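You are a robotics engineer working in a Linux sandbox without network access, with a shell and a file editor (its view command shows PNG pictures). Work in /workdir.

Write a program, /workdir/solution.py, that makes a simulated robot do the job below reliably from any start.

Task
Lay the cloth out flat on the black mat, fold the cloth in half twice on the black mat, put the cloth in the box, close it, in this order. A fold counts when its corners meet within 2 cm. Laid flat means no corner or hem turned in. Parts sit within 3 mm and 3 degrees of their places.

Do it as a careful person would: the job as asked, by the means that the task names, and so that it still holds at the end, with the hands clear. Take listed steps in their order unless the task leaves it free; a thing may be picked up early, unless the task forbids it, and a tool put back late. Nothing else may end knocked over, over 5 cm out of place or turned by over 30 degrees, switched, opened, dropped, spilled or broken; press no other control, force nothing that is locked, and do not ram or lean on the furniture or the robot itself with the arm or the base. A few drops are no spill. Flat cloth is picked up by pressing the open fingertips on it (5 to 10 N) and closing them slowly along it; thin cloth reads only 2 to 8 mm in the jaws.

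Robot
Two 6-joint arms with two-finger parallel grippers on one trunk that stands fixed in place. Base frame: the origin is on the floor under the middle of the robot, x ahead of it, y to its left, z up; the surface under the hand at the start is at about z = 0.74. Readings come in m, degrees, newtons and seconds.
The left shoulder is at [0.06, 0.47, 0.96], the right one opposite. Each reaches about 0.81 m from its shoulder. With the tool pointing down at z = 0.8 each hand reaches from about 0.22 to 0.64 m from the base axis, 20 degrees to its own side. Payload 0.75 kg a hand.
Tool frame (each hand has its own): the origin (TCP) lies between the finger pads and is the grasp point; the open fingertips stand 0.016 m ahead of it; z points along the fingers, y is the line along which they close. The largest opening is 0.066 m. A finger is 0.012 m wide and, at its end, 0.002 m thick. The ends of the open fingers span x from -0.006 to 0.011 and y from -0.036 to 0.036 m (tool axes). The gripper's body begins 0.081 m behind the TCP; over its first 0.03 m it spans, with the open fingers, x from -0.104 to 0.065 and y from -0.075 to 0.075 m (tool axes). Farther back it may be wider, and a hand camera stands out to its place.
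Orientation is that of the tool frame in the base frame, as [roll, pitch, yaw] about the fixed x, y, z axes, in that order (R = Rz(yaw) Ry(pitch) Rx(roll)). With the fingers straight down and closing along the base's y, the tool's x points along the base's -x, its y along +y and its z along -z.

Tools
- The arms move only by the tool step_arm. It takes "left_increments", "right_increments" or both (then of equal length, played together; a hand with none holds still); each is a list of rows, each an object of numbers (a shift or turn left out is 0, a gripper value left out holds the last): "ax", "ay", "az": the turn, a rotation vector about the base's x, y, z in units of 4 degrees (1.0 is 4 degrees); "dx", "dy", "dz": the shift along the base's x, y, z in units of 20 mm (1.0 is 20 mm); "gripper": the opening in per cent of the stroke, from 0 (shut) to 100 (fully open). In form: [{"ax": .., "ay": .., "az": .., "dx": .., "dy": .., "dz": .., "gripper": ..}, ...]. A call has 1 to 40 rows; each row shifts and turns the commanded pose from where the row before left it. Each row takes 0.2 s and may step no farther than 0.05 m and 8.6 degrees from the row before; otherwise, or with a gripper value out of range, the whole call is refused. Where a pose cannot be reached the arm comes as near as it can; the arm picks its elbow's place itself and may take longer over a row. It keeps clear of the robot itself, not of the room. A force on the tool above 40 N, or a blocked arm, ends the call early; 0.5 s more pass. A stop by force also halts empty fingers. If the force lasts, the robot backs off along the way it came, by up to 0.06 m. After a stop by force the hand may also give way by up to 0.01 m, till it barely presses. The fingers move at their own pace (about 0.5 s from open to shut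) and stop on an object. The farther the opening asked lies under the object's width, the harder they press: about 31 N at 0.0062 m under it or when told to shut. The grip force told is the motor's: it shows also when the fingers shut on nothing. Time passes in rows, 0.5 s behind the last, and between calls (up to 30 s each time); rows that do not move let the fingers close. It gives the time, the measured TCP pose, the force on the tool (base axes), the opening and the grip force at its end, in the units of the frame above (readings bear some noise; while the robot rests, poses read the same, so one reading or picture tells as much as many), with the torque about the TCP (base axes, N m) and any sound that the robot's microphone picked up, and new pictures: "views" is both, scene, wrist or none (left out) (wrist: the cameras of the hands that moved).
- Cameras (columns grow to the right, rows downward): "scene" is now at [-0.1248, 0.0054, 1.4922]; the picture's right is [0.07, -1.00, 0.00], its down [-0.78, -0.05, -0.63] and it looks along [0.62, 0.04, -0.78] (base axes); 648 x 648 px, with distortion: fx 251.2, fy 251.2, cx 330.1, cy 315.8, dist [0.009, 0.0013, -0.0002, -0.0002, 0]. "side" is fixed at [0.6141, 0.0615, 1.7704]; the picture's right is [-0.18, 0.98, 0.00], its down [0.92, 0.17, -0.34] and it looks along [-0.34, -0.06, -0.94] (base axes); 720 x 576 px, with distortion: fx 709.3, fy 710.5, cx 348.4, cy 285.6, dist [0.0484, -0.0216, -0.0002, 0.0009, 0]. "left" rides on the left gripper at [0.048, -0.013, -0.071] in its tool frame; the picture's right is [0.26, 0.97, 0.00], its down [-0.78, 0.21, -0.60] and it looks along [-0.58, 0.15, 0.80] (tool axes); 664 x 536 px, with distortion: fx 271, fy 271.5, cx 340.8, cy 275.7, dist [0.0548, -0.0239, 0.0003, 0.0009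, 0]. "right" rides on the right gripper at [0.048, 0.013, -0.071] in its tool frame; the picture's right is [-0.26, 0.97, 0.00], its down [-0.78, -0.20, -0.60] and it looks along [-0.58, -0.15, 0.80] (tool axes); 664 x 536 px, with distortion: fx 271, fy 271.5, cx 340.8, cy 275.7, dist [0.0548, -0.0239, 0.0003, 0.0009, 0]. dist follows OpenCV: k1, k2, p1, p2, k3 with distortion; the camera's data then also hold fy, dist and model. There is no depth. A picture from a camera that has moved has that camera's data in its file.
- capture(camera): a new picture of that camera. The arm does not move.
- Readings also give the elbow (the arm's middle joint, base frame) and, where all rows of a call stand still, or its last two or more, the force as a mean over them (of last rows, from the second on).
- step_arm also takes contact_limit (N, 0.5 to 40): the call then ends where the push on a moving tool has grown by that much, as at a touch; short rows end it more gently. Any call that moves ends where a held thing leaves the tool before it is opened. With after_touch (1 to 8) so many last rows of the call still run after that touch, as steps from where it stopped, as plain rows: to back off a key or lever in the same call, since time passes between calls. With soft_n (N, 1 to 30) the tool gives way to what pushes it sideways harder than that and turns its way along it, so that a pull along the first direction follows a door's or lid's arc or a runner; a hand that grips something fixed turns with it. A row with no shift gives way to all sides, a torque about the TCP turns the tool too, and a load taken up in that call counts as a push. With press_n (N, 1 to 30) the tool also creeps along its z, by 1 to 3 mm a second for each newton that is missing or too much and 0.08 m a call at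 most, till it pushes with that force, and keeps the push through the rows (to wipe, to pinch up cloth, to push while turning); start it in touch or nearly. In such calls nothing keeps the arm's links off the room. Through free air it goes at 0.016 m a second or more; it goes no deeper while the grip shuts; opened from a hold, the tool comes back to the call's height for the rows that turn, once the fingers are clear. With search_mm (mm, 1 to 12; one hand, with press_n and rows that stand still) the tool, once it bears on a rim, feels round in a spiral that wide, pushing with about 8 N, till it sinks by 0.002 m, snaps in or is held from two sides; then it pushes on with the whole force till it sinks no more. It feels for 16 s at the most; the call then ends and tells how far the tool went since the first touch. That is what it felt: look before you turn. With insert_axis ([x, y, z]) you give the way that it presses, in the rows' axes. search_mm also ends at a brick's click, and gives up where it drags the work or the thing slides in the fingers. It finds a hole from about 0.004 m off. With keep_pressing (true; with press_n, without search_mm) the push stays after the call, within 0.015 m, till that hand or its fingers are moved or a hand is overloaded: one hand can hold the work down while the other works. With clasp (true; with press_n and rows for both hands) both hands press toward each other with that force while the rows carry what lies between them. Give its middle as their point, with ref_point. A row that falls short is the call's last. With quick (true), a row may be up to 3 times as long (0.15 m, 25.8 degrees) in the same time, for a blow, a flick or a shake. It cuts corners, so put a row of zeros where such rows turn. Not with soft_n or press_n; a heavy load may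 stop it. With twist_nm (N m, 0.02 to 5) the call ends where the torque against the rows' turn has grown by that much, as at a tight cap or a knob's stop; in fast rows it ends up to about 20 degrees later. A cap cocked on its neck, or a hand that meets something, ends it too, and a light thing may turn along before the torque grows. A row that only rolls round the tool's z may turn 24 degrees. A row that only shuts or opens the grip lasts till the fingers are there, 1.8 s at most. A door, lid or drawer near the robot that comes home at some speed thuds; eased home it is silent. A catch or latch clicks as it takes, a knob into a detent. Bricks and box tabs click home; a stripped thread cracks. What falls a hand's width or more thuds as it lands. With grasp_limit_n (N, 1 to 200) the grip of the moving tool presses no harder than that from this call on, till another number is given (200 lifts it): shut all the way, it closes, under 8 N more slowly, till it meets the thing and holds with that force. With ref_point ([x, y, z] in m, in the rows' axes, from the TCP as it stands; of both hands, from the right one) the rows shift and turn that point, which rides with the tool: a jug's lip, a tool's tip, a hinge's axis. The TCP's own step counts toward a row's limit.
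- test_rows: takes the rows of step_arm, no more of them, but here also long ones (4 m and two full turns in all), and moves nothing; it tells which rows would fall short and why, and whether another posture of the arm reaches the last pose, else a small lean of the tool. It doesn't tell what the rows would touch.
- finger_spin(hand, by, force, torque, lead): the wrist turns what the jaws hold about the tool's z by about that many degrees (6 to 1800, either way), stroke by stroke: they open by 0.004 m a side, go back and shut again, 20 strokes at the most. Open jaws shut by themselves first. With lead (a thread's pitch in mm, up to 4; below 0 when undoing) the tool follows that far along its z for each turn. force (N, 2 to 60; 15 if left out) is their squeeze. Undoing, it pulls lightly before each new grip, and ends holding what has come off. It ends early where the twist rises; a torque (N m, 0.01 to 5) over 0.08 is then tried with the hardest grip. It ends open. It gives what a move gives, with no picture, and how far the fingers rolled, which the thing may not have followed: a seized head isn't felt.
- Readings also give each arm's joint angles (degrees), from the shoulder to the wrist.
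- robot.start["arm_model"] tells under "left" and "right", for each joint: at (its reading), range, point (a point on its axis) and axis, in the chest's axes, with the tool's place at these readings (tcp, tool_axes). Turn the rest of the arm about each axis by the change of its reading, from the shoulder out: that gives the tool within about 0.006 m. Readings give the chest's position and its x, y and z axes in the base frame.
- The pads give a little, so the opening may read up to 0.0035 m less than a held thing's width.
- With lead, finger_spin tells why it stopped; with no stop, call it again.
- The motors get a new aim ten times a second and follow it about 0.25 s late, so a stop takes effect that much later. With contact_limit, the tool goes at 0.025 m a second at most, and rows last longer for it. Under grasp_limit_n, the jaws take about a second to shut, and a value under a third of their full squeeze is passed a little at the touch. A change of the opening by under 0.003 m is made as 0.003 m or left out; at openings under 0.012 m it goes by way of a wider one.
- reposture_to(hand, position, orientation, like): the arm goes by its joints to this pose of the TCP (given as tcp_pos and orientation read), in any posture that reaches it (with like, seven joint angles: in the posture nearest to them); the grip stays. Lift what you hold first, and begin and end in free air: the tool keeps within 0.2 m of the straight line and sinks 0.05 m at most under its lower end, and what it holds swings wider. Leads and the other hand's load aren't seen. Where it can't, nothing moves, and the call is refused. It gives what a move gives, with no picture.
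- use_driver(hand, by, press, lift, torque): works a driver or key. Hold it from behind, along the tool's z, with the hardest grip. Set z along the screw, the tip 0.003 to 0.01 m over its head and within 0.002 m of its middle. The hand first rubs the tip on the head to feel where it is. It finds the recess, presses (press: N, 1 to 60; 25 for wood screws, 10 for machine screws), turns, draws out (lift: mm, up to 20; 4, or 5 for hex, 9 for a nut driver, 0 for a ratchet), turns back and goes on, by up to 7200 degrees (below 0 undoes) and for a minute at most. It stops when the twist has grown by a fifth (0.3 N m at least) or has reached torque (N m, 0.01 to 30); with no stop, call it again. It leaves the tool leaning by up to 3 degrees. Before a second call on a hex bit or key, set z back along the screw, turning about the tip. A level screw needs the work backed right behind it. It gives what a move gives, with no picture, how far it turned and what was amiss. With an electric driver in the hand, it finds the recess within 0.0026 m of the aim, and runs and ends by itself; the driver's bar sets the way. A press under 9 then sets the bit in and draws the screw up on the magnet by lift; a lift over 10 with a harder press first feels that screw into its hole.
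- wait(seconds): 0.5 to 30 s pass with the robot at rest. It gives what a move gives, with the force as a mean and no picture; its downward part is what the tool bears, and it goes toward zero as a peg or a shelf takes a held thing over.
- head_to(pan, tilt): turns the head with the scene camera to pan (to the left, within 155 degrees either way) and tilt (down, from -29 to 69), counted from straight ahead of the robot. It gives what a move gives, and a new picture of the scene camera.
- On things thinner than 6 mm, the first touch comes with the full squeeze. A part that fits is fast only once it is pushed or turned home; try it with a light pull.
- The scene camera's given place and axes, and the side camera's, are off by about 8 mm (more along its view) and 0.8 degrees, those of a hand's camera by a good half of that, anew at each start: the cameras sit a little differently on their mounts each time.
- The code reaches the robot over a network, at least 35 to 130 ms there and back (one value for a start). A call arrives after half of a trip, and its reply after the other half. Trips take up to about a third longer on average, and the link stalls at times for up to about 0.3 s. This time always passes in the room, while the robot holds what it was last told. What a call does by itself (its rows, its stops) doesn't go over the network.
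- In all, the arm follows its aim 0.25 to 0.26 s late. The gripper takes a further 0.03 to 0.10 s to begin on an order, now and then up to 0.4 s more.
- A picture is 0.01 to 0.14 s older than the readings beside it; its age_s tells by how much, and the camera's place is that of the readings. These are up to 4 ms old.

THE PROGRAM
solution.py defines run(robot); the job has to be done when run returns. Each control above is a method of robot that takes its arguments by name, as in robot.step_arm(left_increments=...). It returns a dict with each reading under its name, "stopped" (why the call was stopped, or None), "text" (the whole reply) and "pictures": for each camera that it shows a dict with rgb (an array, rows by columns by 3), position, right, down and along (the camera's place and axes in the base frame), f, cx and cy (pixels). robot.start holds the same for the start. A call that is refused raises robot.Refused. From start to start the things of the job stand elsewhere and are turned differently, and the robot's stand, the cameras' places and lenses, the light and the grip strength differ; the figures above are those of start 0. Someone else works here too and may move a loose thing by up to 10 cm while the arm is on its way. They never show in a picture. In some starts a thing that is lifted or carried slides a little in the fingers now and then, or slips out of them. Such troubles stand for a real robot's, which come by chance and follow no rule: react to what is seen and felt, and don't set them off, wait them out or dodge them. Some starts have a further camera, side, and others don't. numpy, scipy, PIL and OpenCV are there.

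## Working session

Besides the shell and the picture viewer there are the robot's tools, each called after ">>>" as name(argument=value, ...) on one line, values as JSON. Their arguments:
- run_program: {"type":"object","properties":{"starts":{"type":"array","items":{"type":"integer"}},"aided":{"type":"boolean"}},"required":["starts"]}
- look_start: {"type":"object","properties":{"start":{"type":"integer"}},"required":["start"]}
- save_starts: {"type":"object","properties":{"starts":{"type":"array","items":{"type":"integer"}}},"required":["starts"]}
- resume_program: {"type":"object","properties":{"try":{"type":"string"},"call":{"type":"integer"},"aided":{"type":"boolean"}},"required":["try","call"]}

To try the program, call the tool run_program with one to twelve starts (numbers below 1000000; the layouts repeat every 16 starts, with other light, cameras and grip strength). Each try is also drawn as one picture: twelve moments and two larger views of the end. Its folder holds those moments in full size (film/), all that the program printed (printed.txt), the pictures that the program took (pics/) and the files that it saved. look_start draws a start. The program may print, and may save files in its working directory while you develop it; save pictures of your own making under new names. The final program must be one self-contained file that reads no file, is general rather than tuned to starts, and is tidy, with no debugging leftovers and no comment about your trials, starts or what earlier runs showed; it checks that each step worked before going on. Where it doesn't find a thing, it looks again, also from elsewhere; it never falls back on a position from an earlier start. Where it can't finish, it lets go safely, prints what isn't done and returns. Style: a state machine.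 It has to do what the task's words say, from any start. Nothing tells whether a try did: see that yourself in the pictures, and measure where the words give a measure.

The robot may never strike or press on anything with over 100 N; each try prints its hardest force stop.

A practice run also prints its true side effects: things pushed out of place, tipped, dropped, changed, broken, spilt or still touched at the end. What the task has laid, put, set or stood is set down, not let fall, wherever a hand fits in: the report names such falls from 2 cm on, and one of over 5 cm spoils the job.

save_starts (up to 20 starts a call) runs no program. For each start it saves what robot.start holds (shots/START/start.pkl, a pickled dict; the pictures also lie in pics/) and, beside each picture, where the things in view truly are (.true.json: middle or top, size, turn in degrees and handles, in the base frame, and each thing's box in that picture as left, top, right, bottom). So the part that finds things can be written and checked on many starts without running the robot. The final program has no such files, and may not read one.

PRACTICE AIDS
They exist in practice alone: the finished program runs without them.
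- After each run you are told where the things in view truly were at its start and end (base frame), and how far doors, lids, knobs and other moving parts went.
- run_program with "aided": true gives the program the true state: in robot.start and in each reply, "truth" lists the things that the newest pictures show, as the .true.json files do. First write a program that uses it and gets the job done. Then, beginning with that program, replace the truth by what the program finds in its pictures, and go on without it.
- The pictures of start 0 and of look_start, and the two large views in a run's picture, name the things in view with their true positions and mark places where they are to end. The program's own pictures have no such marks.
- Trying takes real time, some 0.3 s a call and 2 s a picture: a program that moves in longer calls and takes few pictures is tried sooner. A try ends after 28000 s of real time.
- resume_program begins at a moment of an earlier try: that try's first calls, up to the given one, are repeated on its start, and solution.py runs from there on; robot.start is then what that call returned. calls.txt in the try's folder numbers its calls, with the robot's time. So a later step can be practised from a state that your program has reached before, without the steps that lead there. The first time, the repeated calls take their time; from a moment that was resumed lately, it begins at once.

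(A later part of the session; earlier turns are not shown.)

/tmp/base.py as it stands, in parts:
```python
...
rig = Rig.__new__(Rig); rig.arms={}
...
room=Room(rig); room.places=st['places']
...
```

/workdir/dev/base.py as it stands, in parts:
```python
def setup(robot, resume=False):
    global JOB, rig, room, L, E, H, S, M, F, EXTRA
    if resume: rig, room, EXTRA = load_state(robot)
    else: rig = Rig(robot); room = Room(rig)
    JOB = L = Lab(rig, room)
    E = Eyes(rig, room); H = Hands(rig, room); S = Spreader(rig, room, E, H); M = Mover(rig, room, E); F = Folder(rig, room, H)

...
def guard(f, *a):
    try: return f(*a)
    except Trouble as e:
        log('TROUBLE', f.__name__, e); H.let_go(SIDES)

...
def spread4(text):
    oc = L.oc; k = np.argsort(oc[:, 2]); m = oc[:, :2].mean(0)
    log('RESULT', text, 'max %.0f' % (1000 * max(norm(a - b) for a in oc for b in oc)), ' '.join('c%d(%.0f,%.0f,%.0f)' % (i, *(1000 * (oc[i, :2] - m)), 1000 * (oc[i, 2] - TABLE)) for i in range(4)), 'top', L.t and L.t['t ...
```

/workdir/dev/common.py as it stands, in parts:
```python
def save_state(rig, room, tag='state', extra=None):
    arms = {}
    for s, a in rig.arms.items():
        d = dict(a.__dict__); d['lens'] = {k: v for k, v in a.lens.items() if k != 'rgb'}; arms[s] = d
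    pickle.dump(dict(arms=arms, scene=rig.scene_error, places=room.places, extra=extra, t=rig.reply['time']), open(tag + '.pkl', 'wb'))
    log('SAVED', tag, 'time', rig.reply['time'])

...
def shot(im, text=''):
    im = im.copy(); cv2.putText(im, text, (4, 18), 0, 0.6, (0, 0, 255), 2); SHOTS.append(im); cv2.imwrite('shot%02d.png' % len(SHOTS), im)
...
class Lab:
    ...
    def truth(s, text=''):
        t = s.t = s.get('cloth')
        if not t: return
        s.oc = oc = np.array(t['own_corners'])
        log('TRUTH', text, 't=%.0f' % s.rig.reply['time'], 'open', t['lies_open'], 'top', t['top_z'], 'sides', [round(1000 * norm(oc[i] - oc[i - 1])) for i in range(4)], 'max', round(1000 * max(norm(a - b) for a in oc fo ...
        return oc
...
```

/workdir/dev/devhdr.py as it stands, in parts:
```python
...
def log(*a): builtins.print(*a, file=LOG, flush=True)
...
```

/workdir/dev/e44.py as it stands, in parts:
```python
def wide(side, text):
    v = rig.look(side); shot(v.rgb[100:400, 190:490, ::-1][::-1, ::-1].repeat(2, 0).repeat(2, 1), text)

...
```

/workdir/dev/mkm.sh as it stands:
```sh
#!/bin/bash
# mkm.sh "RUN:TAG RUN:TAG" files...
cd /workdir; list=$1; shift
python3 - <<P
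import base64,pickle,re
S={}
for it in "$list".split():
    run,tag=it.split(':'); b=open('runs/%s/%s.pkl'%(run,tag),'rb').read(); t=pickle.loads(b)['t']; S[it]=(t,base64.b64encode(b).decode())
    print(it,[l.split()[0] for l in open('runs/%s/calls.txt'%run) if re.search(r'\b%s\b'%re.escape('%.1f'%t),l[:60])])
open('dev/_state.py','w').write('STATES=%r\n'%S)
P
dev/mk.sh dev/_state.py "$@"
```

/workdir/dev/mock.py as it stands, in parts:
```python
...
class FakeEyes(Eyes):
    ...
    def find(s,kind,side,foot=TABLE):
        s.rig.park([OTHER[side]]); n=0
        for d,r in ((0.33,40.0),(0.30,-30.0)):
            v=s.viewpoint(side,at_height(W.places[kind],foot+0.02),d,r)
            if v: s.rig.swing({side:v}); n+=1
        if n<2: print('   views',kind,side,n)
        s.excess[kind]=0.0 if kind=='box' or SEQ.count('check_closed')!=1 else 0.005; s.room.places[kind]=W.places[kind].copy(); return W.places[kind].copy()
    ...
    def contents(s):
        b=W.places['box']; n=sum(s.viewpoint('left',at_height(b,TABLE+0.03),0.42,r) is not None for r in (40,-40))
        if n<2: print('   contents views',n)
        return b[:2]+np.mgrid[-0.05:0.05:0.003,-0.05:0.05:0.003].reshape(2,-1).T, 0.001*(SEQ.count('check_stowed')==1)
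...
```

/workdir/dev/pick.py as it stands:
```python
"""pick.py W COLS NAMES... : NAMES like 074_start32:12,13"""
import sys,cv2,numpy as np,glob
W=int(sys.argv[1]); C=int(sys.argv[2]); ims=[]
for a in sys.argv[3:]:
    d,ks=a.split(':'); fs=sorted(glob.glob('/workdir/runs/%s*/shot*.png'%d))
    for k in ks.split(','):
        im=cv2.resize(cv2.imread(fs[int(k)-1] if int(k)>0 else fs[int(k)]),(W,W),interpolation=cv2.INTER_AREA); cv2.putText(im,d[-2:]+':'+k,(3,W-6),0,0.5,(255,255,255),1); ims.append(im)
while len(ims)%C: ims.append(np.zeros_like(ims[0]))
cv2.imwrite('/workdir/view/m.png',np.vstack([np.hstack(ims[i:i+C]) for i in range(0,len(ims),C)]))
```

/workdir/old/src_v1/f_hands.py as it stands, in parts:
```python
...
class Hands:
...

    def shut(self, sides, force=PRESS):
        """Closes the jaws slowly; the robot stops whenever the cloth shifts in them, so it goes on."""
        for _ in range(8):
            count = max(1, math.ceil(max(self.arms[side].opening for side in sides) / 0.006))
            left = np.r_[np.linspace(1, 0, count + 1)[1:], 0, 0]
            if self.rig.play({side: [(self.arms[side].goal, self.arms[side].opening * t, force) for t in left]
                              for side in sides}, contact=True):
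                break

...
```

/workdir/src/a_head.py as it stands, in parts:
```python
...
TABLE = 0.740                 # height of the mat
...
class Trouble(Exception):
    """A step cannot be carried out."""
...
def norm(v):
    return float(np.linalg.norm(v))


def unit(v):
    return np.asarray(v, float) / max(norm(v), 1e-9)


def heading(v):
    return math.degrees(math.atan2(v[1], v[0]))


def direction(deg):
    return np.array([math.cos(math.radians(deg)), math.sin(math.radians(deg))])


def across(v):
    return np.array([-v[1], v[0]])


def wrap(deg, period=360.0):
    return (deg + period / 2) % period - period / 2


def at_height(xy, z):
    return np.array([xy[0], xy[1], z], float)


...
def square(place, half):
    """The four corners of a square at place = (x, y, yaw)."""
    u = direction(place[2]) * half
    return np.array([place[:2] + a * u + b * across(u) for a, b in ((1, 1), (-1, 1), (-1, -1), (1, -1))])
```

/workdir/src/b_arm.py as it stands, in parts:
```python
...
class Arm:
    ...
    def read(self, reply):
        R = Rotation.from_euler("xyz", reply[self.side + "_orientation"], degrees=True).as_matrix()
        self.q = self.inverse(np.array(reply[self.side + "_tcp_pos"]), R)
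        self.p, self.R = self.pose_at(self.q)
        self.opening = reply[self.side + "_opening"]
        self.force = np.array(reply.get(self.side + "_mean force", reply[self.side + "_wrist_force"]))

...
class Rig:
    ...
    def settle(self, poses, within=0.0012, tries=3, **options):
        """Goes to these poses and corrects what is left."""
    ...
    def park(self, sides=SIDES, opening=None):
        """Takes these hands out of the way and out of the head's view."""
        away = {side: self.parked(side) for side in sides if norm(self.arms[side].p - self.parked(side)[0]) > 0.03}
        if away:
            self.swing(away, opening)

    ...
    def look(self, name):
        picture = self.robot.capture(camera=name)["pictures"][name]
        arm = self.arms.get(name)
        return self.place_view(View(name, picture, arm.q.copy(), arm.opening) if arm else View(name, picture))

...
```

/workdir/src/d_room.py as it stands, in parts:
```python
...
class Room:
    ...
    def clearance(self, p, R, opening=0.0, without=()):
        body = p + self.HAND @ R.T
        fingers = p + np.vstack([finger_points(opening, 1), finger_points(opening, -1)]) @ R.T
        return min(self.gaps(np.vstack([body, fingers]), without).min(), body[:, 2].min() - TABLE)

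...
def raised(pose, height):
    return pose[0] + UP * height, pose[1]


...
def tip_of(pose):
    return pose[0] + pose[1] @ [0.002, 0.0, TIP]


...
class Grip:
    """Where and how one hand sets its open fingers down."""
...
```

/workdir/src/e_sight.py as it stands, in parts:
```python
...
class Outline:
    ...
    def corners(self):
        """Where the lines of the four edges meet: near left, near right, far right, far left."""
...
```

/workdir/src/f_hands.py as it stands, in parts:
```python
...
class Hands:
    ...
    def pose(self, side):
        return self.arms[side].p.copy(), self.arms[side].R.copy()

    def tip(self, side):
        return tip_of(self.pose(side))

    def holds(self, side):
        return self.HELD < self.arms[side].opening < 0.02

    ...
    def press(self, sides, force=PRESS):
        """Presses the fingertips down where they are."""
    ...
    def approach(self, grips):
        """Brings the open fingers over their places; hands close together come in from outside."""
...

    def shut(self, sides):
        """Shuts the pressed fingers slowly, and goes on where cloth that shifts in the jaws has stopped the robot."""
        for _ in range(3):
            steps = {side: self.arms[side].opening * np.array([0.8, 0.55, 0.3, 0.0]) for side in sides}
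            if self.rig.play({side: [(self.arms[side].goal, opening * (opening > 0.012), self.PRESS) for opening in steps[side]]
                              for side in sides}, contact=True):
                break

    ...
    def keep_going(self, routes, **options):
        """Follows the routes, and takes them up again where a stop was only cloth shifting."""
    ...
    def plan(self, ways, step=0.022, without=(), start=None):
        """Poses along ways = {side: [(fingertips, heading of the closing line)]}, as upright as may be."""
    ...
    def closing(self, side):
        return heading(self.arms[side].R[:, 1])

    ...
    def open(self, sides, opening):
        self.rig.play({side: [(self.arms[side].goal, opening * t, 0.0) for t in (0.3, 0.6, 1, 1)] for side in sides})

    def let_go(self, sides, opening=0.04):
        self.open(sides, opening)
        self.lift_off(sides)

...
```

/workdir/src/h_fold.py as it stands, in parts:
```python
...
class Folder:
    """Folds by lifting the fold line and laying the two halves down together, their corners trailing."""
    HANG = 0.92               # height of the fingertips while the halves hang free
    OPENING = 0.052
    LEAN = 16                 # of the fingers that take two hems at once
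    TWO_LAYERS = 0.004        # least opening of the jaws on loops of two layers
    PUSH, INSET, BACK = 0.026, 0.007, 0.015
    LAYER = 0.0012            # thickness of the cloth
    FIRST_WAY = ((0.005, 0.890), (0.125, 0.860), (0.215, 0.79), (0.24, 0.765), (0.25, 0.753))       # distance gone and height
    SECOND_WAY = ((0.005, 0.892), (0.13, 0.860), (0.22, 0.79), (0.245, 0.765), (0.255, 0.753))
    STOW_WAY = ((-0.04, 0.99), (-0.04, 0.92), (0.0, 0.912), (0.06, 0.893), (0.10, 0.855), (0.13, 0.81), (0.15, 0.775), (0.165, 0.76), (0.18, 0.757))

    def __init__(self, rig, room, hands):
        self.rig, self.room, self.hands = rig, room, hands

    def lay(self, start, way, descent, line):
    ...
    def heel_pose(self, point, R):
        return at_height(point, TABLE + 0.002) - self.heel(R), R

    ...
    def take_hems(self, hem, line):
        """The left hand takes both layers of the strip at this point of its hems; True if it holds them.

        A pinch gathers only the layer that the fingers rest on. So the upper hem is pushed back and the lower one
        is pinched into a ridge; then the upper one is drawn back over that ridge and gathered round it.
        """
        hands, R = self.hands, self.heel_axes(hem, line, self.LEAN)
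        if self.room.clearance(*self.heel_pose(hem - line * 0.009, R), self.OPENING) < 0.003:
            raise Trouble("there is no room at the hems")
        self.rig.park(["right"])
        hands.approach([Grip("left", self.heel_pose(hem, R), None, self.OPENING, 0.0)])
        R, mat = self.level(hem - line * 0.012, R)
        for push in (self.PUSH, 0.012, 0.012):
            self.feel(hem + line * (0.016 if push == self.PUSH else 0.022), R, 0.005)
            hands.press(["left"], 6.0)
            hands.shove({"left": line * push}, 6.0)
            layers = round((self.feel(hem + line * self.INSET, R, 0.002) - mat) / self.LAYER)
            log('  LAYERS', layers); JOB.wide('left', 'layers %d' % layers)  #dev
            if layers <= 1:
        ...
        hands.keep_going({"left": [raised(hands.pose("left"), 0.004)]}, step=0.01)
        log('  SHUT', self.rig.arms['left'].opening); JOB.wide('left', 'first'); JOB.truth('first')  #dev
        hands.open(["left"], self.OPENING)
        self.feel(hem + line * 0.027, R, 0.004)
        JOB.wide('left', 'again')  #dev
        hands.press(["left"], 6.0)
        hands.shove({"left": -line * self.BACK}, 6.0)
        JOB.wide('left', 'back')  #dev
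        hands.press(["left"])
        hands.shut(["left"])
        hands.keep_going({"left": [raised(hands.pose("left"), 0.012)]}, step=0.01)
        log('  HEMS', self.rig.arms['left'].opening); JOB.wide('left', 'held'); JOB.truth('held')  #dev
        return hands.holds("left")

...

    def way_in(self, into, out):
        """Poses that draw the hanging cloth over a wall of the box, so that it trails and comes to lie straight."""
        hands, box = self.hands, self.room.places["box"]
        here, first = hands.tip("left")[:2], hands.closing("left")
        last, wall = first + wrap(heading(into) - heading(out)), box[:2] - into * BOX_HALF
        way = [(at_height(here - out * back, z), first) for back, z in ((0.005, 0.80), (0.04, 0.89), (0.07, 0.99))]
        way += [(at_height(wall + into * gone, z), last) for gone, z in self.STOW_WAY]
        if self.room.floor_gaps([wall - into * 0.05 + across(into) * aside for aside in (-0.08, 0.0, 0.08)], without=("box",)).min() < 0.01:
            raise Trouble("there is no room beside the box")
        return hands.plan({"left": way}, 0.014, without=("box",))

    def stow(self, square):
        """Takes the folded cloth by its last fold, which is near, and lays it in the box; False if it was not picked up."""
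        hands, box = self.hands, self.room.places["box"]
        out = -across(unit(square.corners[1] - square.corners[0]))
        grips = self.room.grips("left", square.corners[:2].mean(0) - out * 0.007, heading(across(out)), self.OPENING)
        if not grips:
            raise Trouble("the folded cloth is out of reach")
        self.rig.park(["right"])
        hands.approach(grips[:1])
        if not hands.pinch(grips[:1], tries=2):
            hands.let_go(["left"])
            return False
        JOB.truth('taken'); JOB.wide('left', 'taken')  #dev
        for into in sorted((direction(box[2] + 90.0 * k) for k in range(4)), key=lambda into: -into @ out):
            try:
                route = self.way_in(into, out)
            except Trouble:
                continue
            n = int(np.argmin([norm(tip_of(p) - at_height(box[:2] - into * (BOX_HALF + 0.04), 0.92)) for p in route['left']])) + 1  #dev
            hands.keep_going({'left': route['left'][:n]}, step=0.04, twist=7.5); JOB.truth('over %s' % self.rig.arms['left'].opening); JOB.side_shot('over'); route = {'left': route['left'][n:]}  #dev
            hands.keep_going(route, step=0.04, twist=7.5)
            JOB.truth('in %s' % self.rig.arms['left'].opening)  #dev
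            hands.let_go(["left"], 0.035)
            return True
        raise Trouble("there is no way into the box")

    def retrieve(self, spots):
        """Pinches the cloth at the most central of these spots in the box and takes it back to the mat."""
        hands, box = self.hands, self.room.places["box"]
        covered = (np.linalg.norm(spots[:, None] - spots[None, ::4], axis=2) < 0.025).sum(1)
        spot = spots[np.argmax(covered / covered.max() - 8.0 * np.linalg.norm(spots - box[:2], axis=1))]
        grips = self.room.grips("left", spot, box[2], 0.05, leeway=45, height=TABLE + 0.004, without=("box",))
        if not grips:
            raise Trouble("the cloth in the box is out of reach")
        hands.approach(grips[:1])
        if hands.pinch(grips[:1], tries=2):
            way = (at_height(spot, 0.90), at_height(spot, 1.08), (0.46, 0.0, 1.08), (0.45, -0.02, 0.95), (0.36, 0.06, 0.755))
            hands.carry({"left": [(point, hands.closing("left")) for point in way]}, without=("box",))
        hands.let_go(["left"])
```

```bash
cd /workdir && cut -c1-260 runs/081_start48/log.txt; python3 dev/pick.py 400 4 081_start48:2,3,4,5,6,7,8,9 2>&1 | tail -1; ls runs/081_start48
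```

```text
STATE 079_start48:fold_twice1 395.6
TRUTH look 1 strip t=405 open 0.52 top 0.755 sides [4, 314, 9, 315] max 315 [[0.326, 0.115, 0.744], [0.326, -0.199, 0.741], [0.317, -0.2, 0.742], [0.322, 0.115, 0.746]]
SQUARE [315. 159. 319. 162.] skew 2 share 0.522 ragged 3 blunt [5. 1. 1. 1.]
  FEEL [ 0.1 -1.2] 3.8 [-0.8  9.5  7.7] roll 2.11
  FEEL [0.1 0.1] 3.77 [ 2.4 -1.5 13.9] roll -2.48
  LEVEL 0.21 [ 2.1127 -2.4807]
  FEEL [ 1.2 -1.1] 4.68 [ 1.4 -3.8 13.6] roll -0.69
  FEEL [-0.3 -0.2] 4.13 [  5.2 -11.4  11.8] roll -0.60
  LAYERS 1
  SHUT 0.0019
TRUTH first t=452 open 0.48 top 0.769 sides [5, 280, 5, 277] max 282 [[0.316, 0.101, 0.745], [0.313, -0.179, 0.741], [0.309, -0.181, 0.742], [0.315, 0.096, 0.745]]
  FEEL [-0.5  0.3] 4.64 [ 3.5 -4.5 12.5] roll -0.62
  HEMS 0.0041
TRUTH held t=474 open 0.47 top 0.782 sides [29, 274, 28, 232] max 274 [[0.316, 0.1, 0.745], [0.311, -0.174, 0.741], [0.291, -0.155, 0.741], [0.299, 0.077, 0.743]]
TRUTH leaned 31 6 t=481 open 0.46 top 0.782 sides [29, 273, 27, 231] max 273 [[0.316, 0.1, 0.745], [0.31, -0.173, 0.741], [0.291, -0.154, 0.741], [0.299, 0.077, 0.742]]
  LANDED {'right': array([1.4, 2. , 1.8])}
  PINCH {'right': (0.0022, 6)}
TRUTH hang [0.0037, 0.0019] t=499 open 0.07 top 0.94 sides [29, 4, 25, 20] max 33 [[0.544, 0.071, 0.768], [0.54, 0.069, 0.768], [0.542, 0.086, 0.786], [0.562, 0.083, 0.788]]
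TRUTH laid [0.0037, 0.0019] t=506 open 0.24 top 0.785 sides [19, 9, 32, 13] max 32 [[0.424, 0.088, 0.745], [0.419, 0.081, 0.743], [0.397, 0.104, 0.742], [0.407, 0.097, 0.747]]
TRUTH look 2 packet t=517 open 0.27 top 0.771 sides [20, 9, 32, 13] max 32 [[0.424, 0.088, 0.745], [0.419, 0.081, 0.743], [0.397, 0.104, 0.742], [0.407, 0.098, 0.748]]
SQUARE [159. 164. 157. 165.] skew 11 share 0.265 ragged 1 blunt [ 4.  4.  4. 18.]
RESULT packet max 32 c0(12,-5,5) c1(7,-12,3) c2(-15,11,2) c3(-5,5,8) top 0.771 open 0.27
SAVED packet time 517.1
IndexError: list index out of range
calls.txt
film
film.png
log.txt
packet.pkl
pics
printed.txt
shot01.png
shot02.png
shot03.png
shot04.png
shot05.png
shot06.png
shot07.png
shot08.png
snap01.pkl
snap02.pkl
solution.py
trace.txt
```

View /workdir/view/m.png

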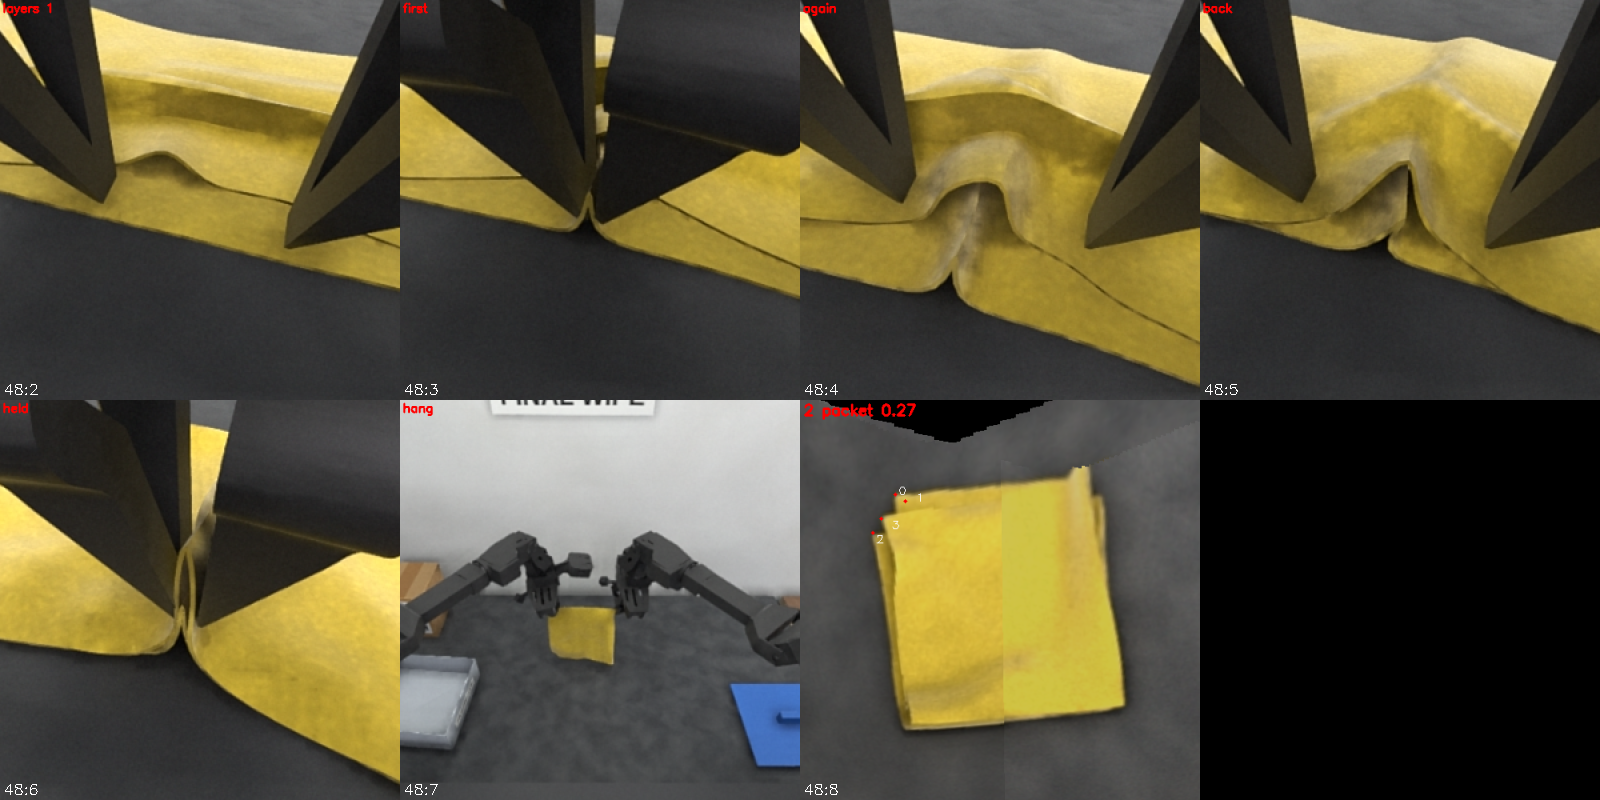

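```bash
cd /workdir && sed -n '/^class Rig/,$p' src/b_arm.py
```

```text
class Rig:
    """Moves the arms in true base coordinates and takes calibrated pictures."""

    def __init__(self, robot):
        self.robot = robot
        self.arms = {side: Arm(side, robot.start) for side in SIDES}
        self.scene_error = np.zeros(6)
        self.reply = robot.start
        self.stopped = ""

    def take(self, reply):
        self.reply = reply
        for arm in self.arms.values():
            arm.read(reply)

    def spaces(self, lefts, rights):
        """Distance between the two arms for every pair of these poses."""
        a = np.array([self.arms["left"].balls(pose) for pose in lefts])[:, None, :, None]
        b = np.array([self.arms["right"].balls(pose) for pose in rights])[None, :, None, :]
        return (np.linalg.norm(a[..., :3] - b[..., :3], axis=-1) - a[..., 3] - b[..., 3]).min((2, 3))

    def space_along(self, paths):
        """The least distance between the arms on these paths."""
        length = len(next(iter(paths.values())))
        poses = [[arm.pose_at(paths[side][k][0] if side in paths else arm.q) for k in range(length)] for side, arm in self.arms.items()]
        return min(self.spaces([left], [right])[0, 0] for left, right in zip(*poses))

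    def play(self, paths, contact=False, **options):
        """Runs equally long paths of (joints, opening, push); False if the robot stopped early."""
        if self.space_along(paths) < min(0.0, self.space_along({"left": [(self.arms["left"].q,)]}) - 0.002):
            raise Trouble("the arms would meet")
        for first in range(0, len(next(iter(paths.values()))), 40):
            rows = {side + "_increments": self.arms[side].rows(path[first:first + 40]) for side, path in paths.items()}
            self.take(self.robot.step_arm(**rows, **options))
            short = [str(text) for key, text in self.reply.items() if "out of reach" in key]
            self.stopped = self.reply["stopped"] or " ".join(short)
            trace_call(self, rows)  #dev
            if self.stopped:
                log('   STOP t=%.0f' % self.reply['time'], self.stopped[:150])  #dev
                break
        for side in SIDES if self.stopped else () if contact else paths:
            self.arms[side].rebase()
        if short and not contact:
            raise Trouble("an arm fell short of its way")
        return not self.stopped

    def slipped(self):
        """Whether the last move was stopped only because something moved in the jaws."""
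        return "left the tool" in self.stopped

    def follow(self, routes, opening=None, step=0.025, twist=6.0, rest=1, **options):
        """Straight lines through the poses (p, R) of each hand's route, the hands in step."""
        starts = {side: self.arms[side].pose_at(self.arms[side].goal) for side in routes}
        paths = {side: [] for side in routes}
        for leg in range(len(next(iter(routes.values())))):
            moves = {side: (route[leg][0] - starts[side][0], turn_vector(route[leg][1] @ starts[side][1].T))
                     for side, route in routes.items()}
            count = max(1, math.ceil(max(max(norm(d) / step, norm(w) / twist) for d, w in moves.values())))
            for side, (d, w) in moves.items():
                p, R = starts[side]
                paths[side] += [(self.arms[side].joints_for(p + d * t, turn(w * t) @ R), opening, 0.0)
                                for t in np.arange(1, count + 1) / count]
                starts[side] = routes[side][leg]
        return self.play({side: path + path[-1:] * rest for side, path in paths.items()}, **options)

    def go(self, poses, **options):
        return self.follow({side: [pose] for side, pose in poses.items()}, **options)

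    def settle(self, poses, within=0.0012, tries=3, **options):
        """Goes to these poses and corrects what is left."""
        for _ in range(tries):
            if not self.go(poses, **options):
                return False
            if all(norm(self.arms[side].p - p) < within for side, (p, _) in poses.items()):
                break
        return True

    def swing_paths(self, poses, opening, rest):
        goals = {side: self.arms[side].joints_for(*pose) for side, pose in poses.items()}
        count = 1
        for side, q in goals.items():
            arm = self.arms[side]
            way = [arm.forward(arm.goal + (q - arm.goal) * t) for t in np.linspace(0, 1, 9)]
            for (p0, R0), (p1, R1) in zip(way, way[1:]):
                count = max(count, math.ceil(8 * max(norm(p1 - p0) / 0.04, norm(turn_vector(R1 @ R0.T)) / 7.8)))
        steps = np.r_[np.arange(1, count + 1) / count, np.ones(rest)]
        openings = opening if isinstance(opening, dict) else dict.fromkeys(goals, opening)
        return {side: [(self.arms[side].goal + (q - self.arms[side].goal) * t, openings[side], 0.0) for t in steps] for side, q in goals.items()}

    def swing(self, poses, opening=None, rest=1):
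        """Moves through free air by the joints; two arms that would come close go one after the other."""
        turns = [poses] + [{side: pose} for side, pose in poses.items() if len(poses) > 1]
        paths = [self.swing_paths(part, opening, rest) for part in turns]
        spaces = [min(0.02, self.space_along(path)) for path in paths]
        first = int(np.argmax(spaces))
        self.play(paths[first])
        others = {side: pose for side, pose in poses.items() if side not in turns[first]}
        if others:
            self.play(self.swing_paths(others, opening, rest))

    def parked(self, side):
        arm = self.arms[side]
        return arm.shoulder + [0.25, -0.05 * SIGN[side], 0.06], hand_axes(90.0 - 11.0 * SIGN[side])

    def park(self, sides=SIDES, opening=None):
        """Takes these hands out of the way and out of the head's view."""
        away = {side: self.parked(side) for side in sides if norm(self.arms[side].p - self.parked(side)[0]) > 0.03}
        if away:
            self.swing(away, opening)

    def unlock(self, side):
        """Parks an arm that is stuck at a limit, in whatever way the robot finds."""
        p, R = self.parked(side)
        self.take(self.robot.reposture_to(hand=side, position=p.tolist(), orientation=Rotation.from_matrix(R).as_euler("xyz", degrees=True).tolist()))
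        self.arms[side].rebase()

    def look(self, name):
        picture = self.robot.capture(camera=name)["pictures"][name]
        arm = self.arms.get(name)
        return self.place_view(View(name, picture, arm.q.copy(), arm.opening) if arm else View(name, picture))

    def pose_of(self, view):
        if view.name in self.arms:
            return self.arms[view.name].camera_pose(view.q)
        return view.given_pose[0] + self.scene_error[:3] / 1000, turn(self.scene_error[3:]) @ view.given_pose[1]

    def place_view(self, view):
        """Gives the view its calibrated pose and masks the fingers in it."""
        view.C, view.R = self.pose_of(view)
        if view.name in self.arms:
            arm = self.arms[view.name]
            p, R = arm.pose_at(view.q)
            covered = np.zeros_like(view.free)
            for finger in (1, -1):
                covered |= view.region(p + finger_points(view.opening, finger) @ R.T)
            view.free = ~ndimage.binary_dilation(np.maximum.accumulate(covered, axis=0), iterations=5)
        return view

    def viewpoint(self, side, target, distance, lean, roll, row=115):
        """Tool pose from which the hand's camera sees the target above the fingers."""
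        arm = self.arms[side]
        ray = arm.mount[1] @ unit([0.0, (row - arm.lens["cy"]) / arm.lens["f"], 1.0])
        p = np.asarray(target, float)
        for _ in range(4):
            R = rot_z(heading(p - arm.shoulder)) @ rot_y(180.0 - lean) @ rot_z(roll)
            p = target - R @ (ray * distance + arm.mount[0])
        return p, R
```

```bash
cd /workdir && cp -r src old/src_v9 && python3 - <<'P'
import re
s = open('src/h_fold.py').read()
s = s.replace('''    TWO_LAYERS = 0.004        # least opening of the jaws on loops of two layers
    PUSH, INSET, BACK = 0.026, 0.007, 0.015
''', '''    PUSH, INSET, BACK, CREST = 0.026, 0.007, 0.013, 0.012
''')
s = s.replace('''        if self.room.clearance(*self.heel_pose(hem - line * 0.009, R), self.OPENING) < 0.003:''', '''        if self.room.clearance(*self.heel_pose(hem - line * 0.009, R), hands.WIDE) < 0.003:''')
s = s.replace('''hands.approach([Grip("left", self.heel_pose(hem, R), None, self.OPENING, 0.0)])''', '''hands.approach([Grip("left", self.heel_pose(hem, R), None, hands.WIDE, 0.0)])''')
s = s.replace('''        hands.press(["left"])
        hands.shut(["left"])
        hands.keep_going({"left": [raised(hands.pose("left"), 0.012)]}, step=0.01)
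''', '''        self.rig.settle({"left": raised(hands.pose("left"), self.CREST)})
        log('  CREST', hands.tip('left')); JOB.wide('left', 'crest')  #dev
        hands.shut(["left"], 0.0)
        hands.keep_going({"left": [raised(hands.pose("left"), 0.003)]}, step=0.01)
''')
a = s.index('    def way_in'); b = s.index('    def retrieve')
s = s[:a] + '''    def way_in(self, into, out):
        """Poses that draw the hanging cloth along a diagonal of the box, so that it trails and comes to lie straight."""
        hands, box = self.hands, self.room.places["box"]
        here, first = hands.tip("left")[:2], hands.closing("left")
        last = first + wrap(heading(into) - heading(out))
        way = [(at_height(here - out * back, z), first) for back, z in ((0.005, 0.80), (0.05, 0.90), (0.10, 0.98), (0.10, 1.04))]
        way += [(at_height(box[:2] + into * gone, z), last) for gone, z in self.STOW_WAY]
        return hands.plan({"left": way}, 0.014, without=("box",))

    def stow(self, square):
        """Takes the folded cloth by the corner where both folds cross and lays it in the box; False if it was not picked up."""
        hands, box = self.hands, self.room.places["box"]
        spine, out = unit(square.corners[0] - square.corners[1]), square.outward[1]
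        grips = self.room.grips("left", square.corners[1] + spine * 0.012, heading(across(spine)), 0.045, height=TABLE + 0.009)
        if not grips:
            raise Trouble("the folded cloth is out of reach")
        self.rig.park(["right"])
        hands.approach(grips[:1])
        self.rig.settle({"left": grips[0].pose}, step=0.01, contact=True)
        JOB.wide('left', 'apex')  #dev
        hands.shut(["left"], 0.0)
        hands.keep_going({"left": [raised(hands.pose("left"), 0.01)]}, step=0.01)
        JOB.truth('taken %s' % self.rig.arms['left'].opening); JOB.wide('left', 'taken')  #dev
        if not hands.holds("left"):
            hands.let_go(["left"])
            return False
        for into in sorted((direction(box[2] + 45.0 + 90.0 * k) for k in range(4)), key=lambda into: -into @ out):
            try:
                route = self.way_in(into, out)
            except Trouble:
                continue
            log('  INTO', heading(into), heading(out))  #dev
            for gone, z in self.STOW_WAY[1::2]:  #dev
                n = int(np.argmin([norm(tip_of(p) - at_height(box[:2] + into * gone, z)) for p in route['left'][:-1]])) + 1  #dev
                hands.keep_going({'left': route['left'][:n]}, step=0.04, twist=7.5); JOB.truth('way %s' % self.rig.arms['left'].opening); JOB.box_side('way'); route = {'left': route['left'][n:]}  #dev
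            hands.keep_going(route, step=0.04, twist=7.5)
            JOB.truth('in %s' % self.rig.arms['left'].opening)  #dev
            hands.let_go(["left"], 0.03)
            return True
        raise Trouble("there is no way into the box")

''' + s[b:]
s = re.sub(r'    STOW_WAY = .*', '    STOW_WAY = ((-0.19, 1.04), (-0.19, 0.97), (-0.14, 0.96), (-0.05, 0.93), (0.02, 0.88), (0.07, 0.82), (0.10, 0.78), (0.12, 0.762), (0.125, 0.757))', s)
open('src/h_fold.py', 'w').write(s)
s = open('src/f_hands.py').read()
s = s.replace('''    def shut(self, sides):
        """Shuts the pressed fingers slowly,''', '''    def shut(self, sides, force=PRESS):
        """Shuts the fingers slowly, pressed down with this force,''').replace("opening * (opening > 0.012), self.PRESS)", "opening * (opening > 0.012), force)")
open('src/f_hands.py', 'w').write(s)
P
cat >> dev/common.py <<'P'
def _box_side(s, text):
    shot(s.rig.look('scene').rgb[170:410, 80:320, ::-1].repeat(2, 0).repeat(2, 1), text)
Lab.box_side = _box_side
P
cat > dev/e51.py <<'P'
import os, random
def variant(n):
    for i in range(1000):
        try:
            os.mkdir('/tmp/var_%s_%d' % (TAG, i)); log('VARIANT', i, i % n); return i % n
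        except FileExistsError: pass
        except Exception as e:
            log('VARIANT random', e); return random.randrange(n)
TAG = 'e51'
def run(robot):
    setup(robot, True); log('WALL', _time.time())
    if variant(2):
        Folder.CREST, Folder.BACK = 0.009, 0.008
        Folder.STOW_WAY = ((-0.125, 1.04), (-0.125, 0.995), (-0.09, 0.965), (-0.04, 0.935), (0.02, 0.88), (0.07, 0.82), (0.10, 0.78), (0.12, 0.762), (0.125, 0.757))
    o, sq = look('strip')
    guard(F.twice, o, sq); o, sq = look('packet'); spread4('packet'); save_state(rig, room, 'packet')
    E.find('box', 'left'); guard(F.stow, sq); E.contents(); spread4('box'); log('WALL', _time.time())
P
grep -n "def rows" -A32 src/b_arm.py; dev/mkm.sh "079_start48:fold_twice1" dev/base.py dev/e51.py
```

```text
116:    def rows(self, path):
117-        """Rows for step_arm along (joints, opening, push) steps, made good for sag and friction."""
118-        rows = []
119-        p0, R0 = self.forward(self.aim)
120-        for q, opening, push in path:
121-            moving = np.abs(q - self.goal) > 0.04
122-            self.slack = np.where(moving, np.sign(q - self.goal), self.slack)
123-            self.goal = np.where(moving, q, self.goal)
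124-            self.aim = self.aim_for(q, push)
125-            p1, R1 = self.forward(self.aim)
126-            shift, twist = (p1 - p0) / 0.02, turn_vector(R1 @ R0.T) / 4.0
127-            shift *= min(1.0, 2.45 / max(norm(shift), 1e-9))
128-            twist *= min(1.0, 2.1 / max(norm(twist), 1e-9))
129-            p0, R0 = p0 + shift * 0.02, turn(twist * 4.0) @ R0
130-            row = dict(zip(("dx", "dy", "dz", "ax", "ay", "az"), map(float, np.r_[shift, twist].round(6))))
131-            if opening is not None:
132-                row["gripper"] = float(np.clip(100.0 * opening / STROKE, 0.0, 100.0))
133-            rows.append(row)
134-        self.aim = self.inverse(p0, R0)
135-        return rows
136-
137-    def balls(self, pose):
138-        """Balls (x, y, z, radius) that hold the hand and the forearm."""
139-        joints = self.frames(self.inverse(*pose))[3]
140-        forearm = np.c_[np.linspace(joints[2], joints[3], 7), np.full(7, 0.042)]
141-        return np.vstack([np.c_[pose[0] + self.BALLS[:, :3] @ pose[1].T, self.BALLS[:, 3]], forearm])
142-
143-    def camera_pose(self, q):
144-        p, R = self.pose_at(q)
145-        return p + R @ self.mount[0], R @ self.mount[1]
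146-
147-
148-# ---------------------------------------------------------------- cameras
079_start48:fold_twice1 ['248']
built
```

>>> resume_program(try="079_start48", call=248, aided=true)

```text
start 48: the program ran to its end; ended at 567 s after 116 calls; force stops 0; side effects: none; picture: runs/082_start48/film.png
truly, at the start (base frame, m): cloth middle [0.454, 0.008, 0.764], its own corners [[0.368, 0.081, 0.741], [0.45, -0.004, 0.741], [0.454, -0.095, 0.751], [0.493, 0.087, 0.741]], 21% lying open; black mat top [0.483, 0.03, 0.74], turned -90.0 degrees; box top [0.416, 0.294, 0.744], turned -4.0 degrees; cloth box middle [0.416, 0.294, 0.77], turned -4.0 degrees; box lid middle [0.383, -0.254, 0.759], turned 94.0 degrees
truly, at the end (base frame, m): cloth middle [0.347, 0.009, 0.745], its own corners [[0.417, 0.081, 0.746], [0.45, 0.056, 0.744], [0.408, 0.099, 0.743], [0.418, 0.076, 0.748]], 29% lying open; black mat top [0.483, 0.03, 0.74], turned -90.0 degrees; box top [0.409, 0.388, 0.744], turned -5.0 degrees; cloth box middle [0.409, 0.388, 0.77], turned -5.0 degrees; box lid middle [0.361, -0.47, 0.759], turned 90.0 degrees; swabs carton middle [0.723, 0.483, 0.845], turned -92.0 degrees
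```

>>> resume_program(try="079_start48", call=248, aided=true)

```text
start 48: the program ran to its end; ended at 552 s after 112 calls; force stops 0; side effects: none; picture: runs/083_start48/film.png
truly, at the start (base frame, m): cloth middle [0.454, 0.008, 0.764], its own corners [[0.368, 0.081, 0.741], [0.45, -0.004, 0.741], [0.454, -0.095, 0.751], [0.493, 0.087, 0.741]], 21% lying open; black mat top [0.483, 0.03, 0.74], turned -90.0 degrees; box top [0.416, 0.294, 0.744], turned -4.0 degrees; cloth box middle [0.416, 0.294, 0.77], turned -4.0 degrees; box lid middle [0.383, -0.254, 0.759], turned 94.0 degrees
truly, at the end (base frame, m): cloth middle [0.396, -0.05, 0.746], its own corners [[0.317, 0.075, 0.745], [0.32, -0.183, 0.741], [0.319, -0.181, 0.744], [0.319, 0.072, 0.745]], 44% lying open; black mat top [0.483, 0.03, 0.74], turned -90.0 degrees; box top [0.409, 0.388, 0.744], turned -5.0 degrees; cloth box middle [0.409, 0.388, 0.77], turned -5.0 degrees; box lid middle [0.361, -0.47, 0.759], turned 90.0 degrees; swabs carton middle [0.723, 0.483, 0.845], turned -92.0 degrees
```

```bash
cd /workdir; for r in runs/082* runs/083*; do echo $r; grep -v FEEL $r/log.txt | cut -c1-230; done
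```

```text
runs/082_start48
STATE 079_start48:fold_twice1 395.6
WALL 1798379457.2213583
VARIANT 0 0
TRUTH look 1 strip t=405 open 0.52 top 0.755 sides [4, 314, 9, 315] max 315 [[0.326, 0.115, 0.744], [0.326, -0.199, 0.741], [0.317, -0.2, 0.742], [0.322, 0.115, 0.746]]
SQUARE [316. 160. 316. 160.] skew 0 share 0.521 ragged 2 blunt [5. 1. 1. 1.]
  LEVEL 0.36 [ 2.0215 -2.5802]
  LAYERS 1
  SHUT 0.0033
TRUTH first t=452 open 0.46 top 0.774 sides [4, 256, 6, 264] max 264 [[0.308, 0.085, 0.745], [0.309, -0.171, 0.741], [0.304, -0.175, 0.741], [0.309, 0.089, 0.745]]
  CREST [ 0.338  -0.0415  0.7572]
  HEMS 0.0052
TRUTH held t=482 open 0.46 top 0.778 sides [3, 256, 15, 247] max 256 [[0.307, 0.085, 0.745], [0.309, -0.171, 0.741], [0.295, -0.165, 0.741], [0.306, 0.082, 0.746]]
TRUTH leaned 36 6 t=488 open 0.45 top 0.775 sides [2, 249, 17, 239] max 249 [[0.304, 0.078, 0.745], [0.309, -0.171, 0.741], [0.294, -0.163, 0.741], [0.303, 0.076, 0.746]]
  LANDED {'right': array([1.2, 1.8, 1.6])}
  PINCH {'right': (0.0078, 6)}
TRUTH hang [0.003, 0.0022] t=507 open 0.07 top 0.94 sides [16, 43, 52, 19] max 52 [[0.55, 0.08, 0.783], [0.546, 0.053, 0.75], [0.552, 0.088, 0.788], [0.564, 0.074, 0.786]]
TRUTH laid [0.003, 0.0026] t=514 open 0.26 top 0.774 sides [6, 44, 60, 23] max 60 [[0.416, 0.084, 0.746], [0.45, 0.056, 0.744], [0.408, 0.099, 0.743], [0.418, 0.079, 0.748]]
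TRUTH look 2 packet t=531 open 0.28 top 0.769 sides [6, 44, 60, 23] max 60 [[0.416, 0.084, 0.746], [0.45, 0.056, 0.744], [0.408, 0.099, 0.743], [0.418, 0.079, 0.748]]
SQUARE [159. 157. 179. 188.] skew 38 share 0.276 ragged 29 blunt [11. 10.  1. 46.]
RESULT packet max 60 c0(-7,5,6) c1(27,-24,4) c2(-15,20,3) c3(-5,-1,8) top 0.769 open 0.28
SAVED packet time 530.6
FIND box left [ 0.4068  0.3886 -4.8098] 115
  HEIGHT box 0.5
   STOP t=553 stopped in row 4 (left hand): the held thing left the tool; the commanded pose is now the measured one
TRUTH taken 0.0 t=555 open 0.29 top 0.764 sides [5, 41, 60, 26] max 60 [[0.417, 0.081, 0.746], [0.45, 0.056, 0.744], [0.408, 0.099, 0.743], [0.418, 0.076, 0.748]]
TRUTH box t=567 open 0.29 top 0.764 sides [5, 41, 60, 26] max 60 [[0.417, 0.081, 0.746], [0.45, 0.056, 0.744], [0.408, 0.099, 0.743], [0.418, 0.076, 0.748]]
RESULT box max 60 c0(-6,3,6) c1(27,-22,4) c2(-15,21,3) c3(-5,-2,8) top 0.764 open 0.29
WALL 1798379983.8866193
runs/083_start48
STATE 079_start48:fold_twice1 395.6
WALL 1798380032.5232
VARIANT 1 1
TRUTH look 1 strip t=405 open 0.52 top 0.755 sides [4, 314, 9, 315] max 315 [[0.326, 0.115, 0.744], [0.326, -0.199, 0.741], [0.317, -0.2, 0.742], [0.322, 0.115, 0.746]]
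SQUARE [315. 160. 319. 160.] skew 3 share 0.521 ragged 2 blunt [5. 1. 1. 1.]
  LEVEL 0.08 [ 1.7386 -2.5869]
  LAYERS 1
  SHUT 0.0026
TRUTH first t=452 open 0.46 top 0.772 sides [2, 262, 7, 270] max 270 [[0.305, 0.082, 0.745], [0.314, -0.18, 0.741], [0.31, -0.186, 0.741], [0.306, 0.084, 0.745]]
  CREST [ 0.3427 -0.0411  0.7534]
  HEMS 0.0044
TRUTH held t=481 open 0.46 top 0.768 sides [3, 258, 7, 254] max 258 [[0.303, 0.078, 0.745], [0.314, -0.18, 0.741], [0.307, -0.179, 0.742], [0.303, 0.075, 0.745]]
TRUTH leaned 36 6 t=487 open 0.46 top 0.776 sides [5, 253, 7, 248] max 253 [[0.303, 0.073, 0.745], [0.314, -0.18, 0.741], [0.307, -0.18, 0.742], [0.302, 0.068, 0.745]]
  LANDED {'right': array([0.7, 0.4, 1.7])}
   STOP t=495 stopped in row 2 (right hand): the held thing left the tool; the commanded pose is now the measured one
  PINCH {'right': (0.0019, 6)}
   STOP t=505 row 2 (row 2: the arm would meet the other arm; short by 0.006 m and 4.0 degrees)
TROUBLE twice an arm fell short of its way
TRUTH look 2 packet t=519 open 0.44 top 0.783 sides [4, 258, 4, 253] max 258 [[0.317, 0.075, 0.745], [0.32, -0.183, 0.741], [0.319, -0.181, 0.744], [0.319, 0.072, 0.745]]
SQUARE [264. 154. 269. 154.] skew 4 share 0.421 ragged 6 blunt [4. 4. 4. 5.]
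RESULT packet max 258 c0(-2,129,5) c1(1,-129,1) c2(0,-127,4) c3(0,126,5) top 0.783 open 0.44
SAVED packet time 519.0
FIND box left [ 0.4069  0.3885 -4.9016] 114
  HEIGHT box 0.7
TRUTH taken 0.0 t=540 open 0.44 top 0.783 sides [4, 258, 4, 253] max 258 [[0.317, 0.075, 0.745], [0.32, -0.183, 0.741], [0.319, -0.181, 0.744], [0.319, 0.072, 0.745]]
TRUTH box t=552 open 0.44 top 0.783 sides [4, 258, 4, 253] max 258 [[0.317, 0.075, 0.745], [0.32, -0.183, 0.741], [0.319, -0.181, 0.744], [0.319, 0.072, 0.745]]
RESULT box max 258 c0(-2,129,5) c1(1,-129,1) c2(0,-127,4) c3(0,126,5) top 0.783 open 0.44
WALL 1798380465.6877918
```

```bash
cd /workdir && python3 dev/pick.py 330 6 082_start48:3,4,5,6,7,8,9,10,11 083_start48:3,4,5,6,7,8 2>&1 | tail -1; tail -22 runs/083_start48/trace.txt | head -14 | cut -c1-220
```

```text
494.9 4 shut<gather<pinch<take_fold<twice<guard r [ 0.474 -0.042  0.745] o0.0292 f[-2. -2. 11.] stopped in row 2 (right hand): the held thing left the tool; the commanded pose is now the measured one
501.1 4 shut<gather<pinch<take_fold<twice<guard r [ 0.472 -0.043  0.742] o0.0019 f[8. 8. 7.] 
502.3 3 follow<keep_going<gather<pinch<take_fold<twice r [ 0.472 -0.04   0.76 ] o0.0019 f[10. 10. -3.] 
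505.1 38 follow<keep_going<carry<lay<twice<guard l [ 0.345 -0.043  0.771] o0.0044 f[-1.  1. -3.] r [ 0.471 -0.04   0.771] o0.0019 f[-10. -10.   1.] row 2 (row 2: the arm would meet the other arm; short by 0.006 m and 4.0
507.6 4 open<let_go<guard l [ 0.346 -0.043  0.773] o0.0403 f[ 0. -1. -3.] r [ 0.471 -0.04   0.77 ] o0.0400 f[ 1.  1. -0.] 
509.5 6 follow<keep_going<lift_off<let_go<guard l [ 0.348 -0.053  0.903] o0.0403 f[ 1. -2. -5.] r [ 0.472 -0.043  0.876] o0.0400 f[ 2.  3. -3.] 
513.8 18 swing<park<lookouts<cloth<look l [0.307 0.42  1.007] o0.0000 f[ 6. -1.  1.] r [ 0.31  -0.421  1.007] o0.0000 f[5. 2. 2.] 
517.3 13 swing<views_from<cloth<look l [0.299 0.059 1.055] o0.0000 f[-4.  6. -3.] r [ 0.27  -0.172  1.049] o0.0000 f[-3. -4. -2.] 
519.0 4 swing<views_from<cloth<look l [0.357 0.072 1.05 ] o0.0000 f[-4.  6. -2.] r [ 0.342 -0.163  1.051] o0.0000 f[-4. -4. -3.] 
522.3 9 swing<park<find r [ 0.309 -0.42   1.006] o0.0000 f[6. 2. 0.] 
525.2 11 swing<views_from<find l [0.425 0.379 1.   ] o0.0000 f[ 7. -2.  1.] 
528.4 12 swing<views_from<find l [0.426 0.404 0.968] o0.0000 f[ 1. -1.  3.] 
532.8 17 swing<approach<stow<guard l [ 0.319 -0.173  0.871] o0.0448 f[-5.  9.  1.] 
534.2 4 follow<go<approach<stow<guard l [ 0.317 -0.175  0.804] o0.0448 f[ 2. -2.  2.] 
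```

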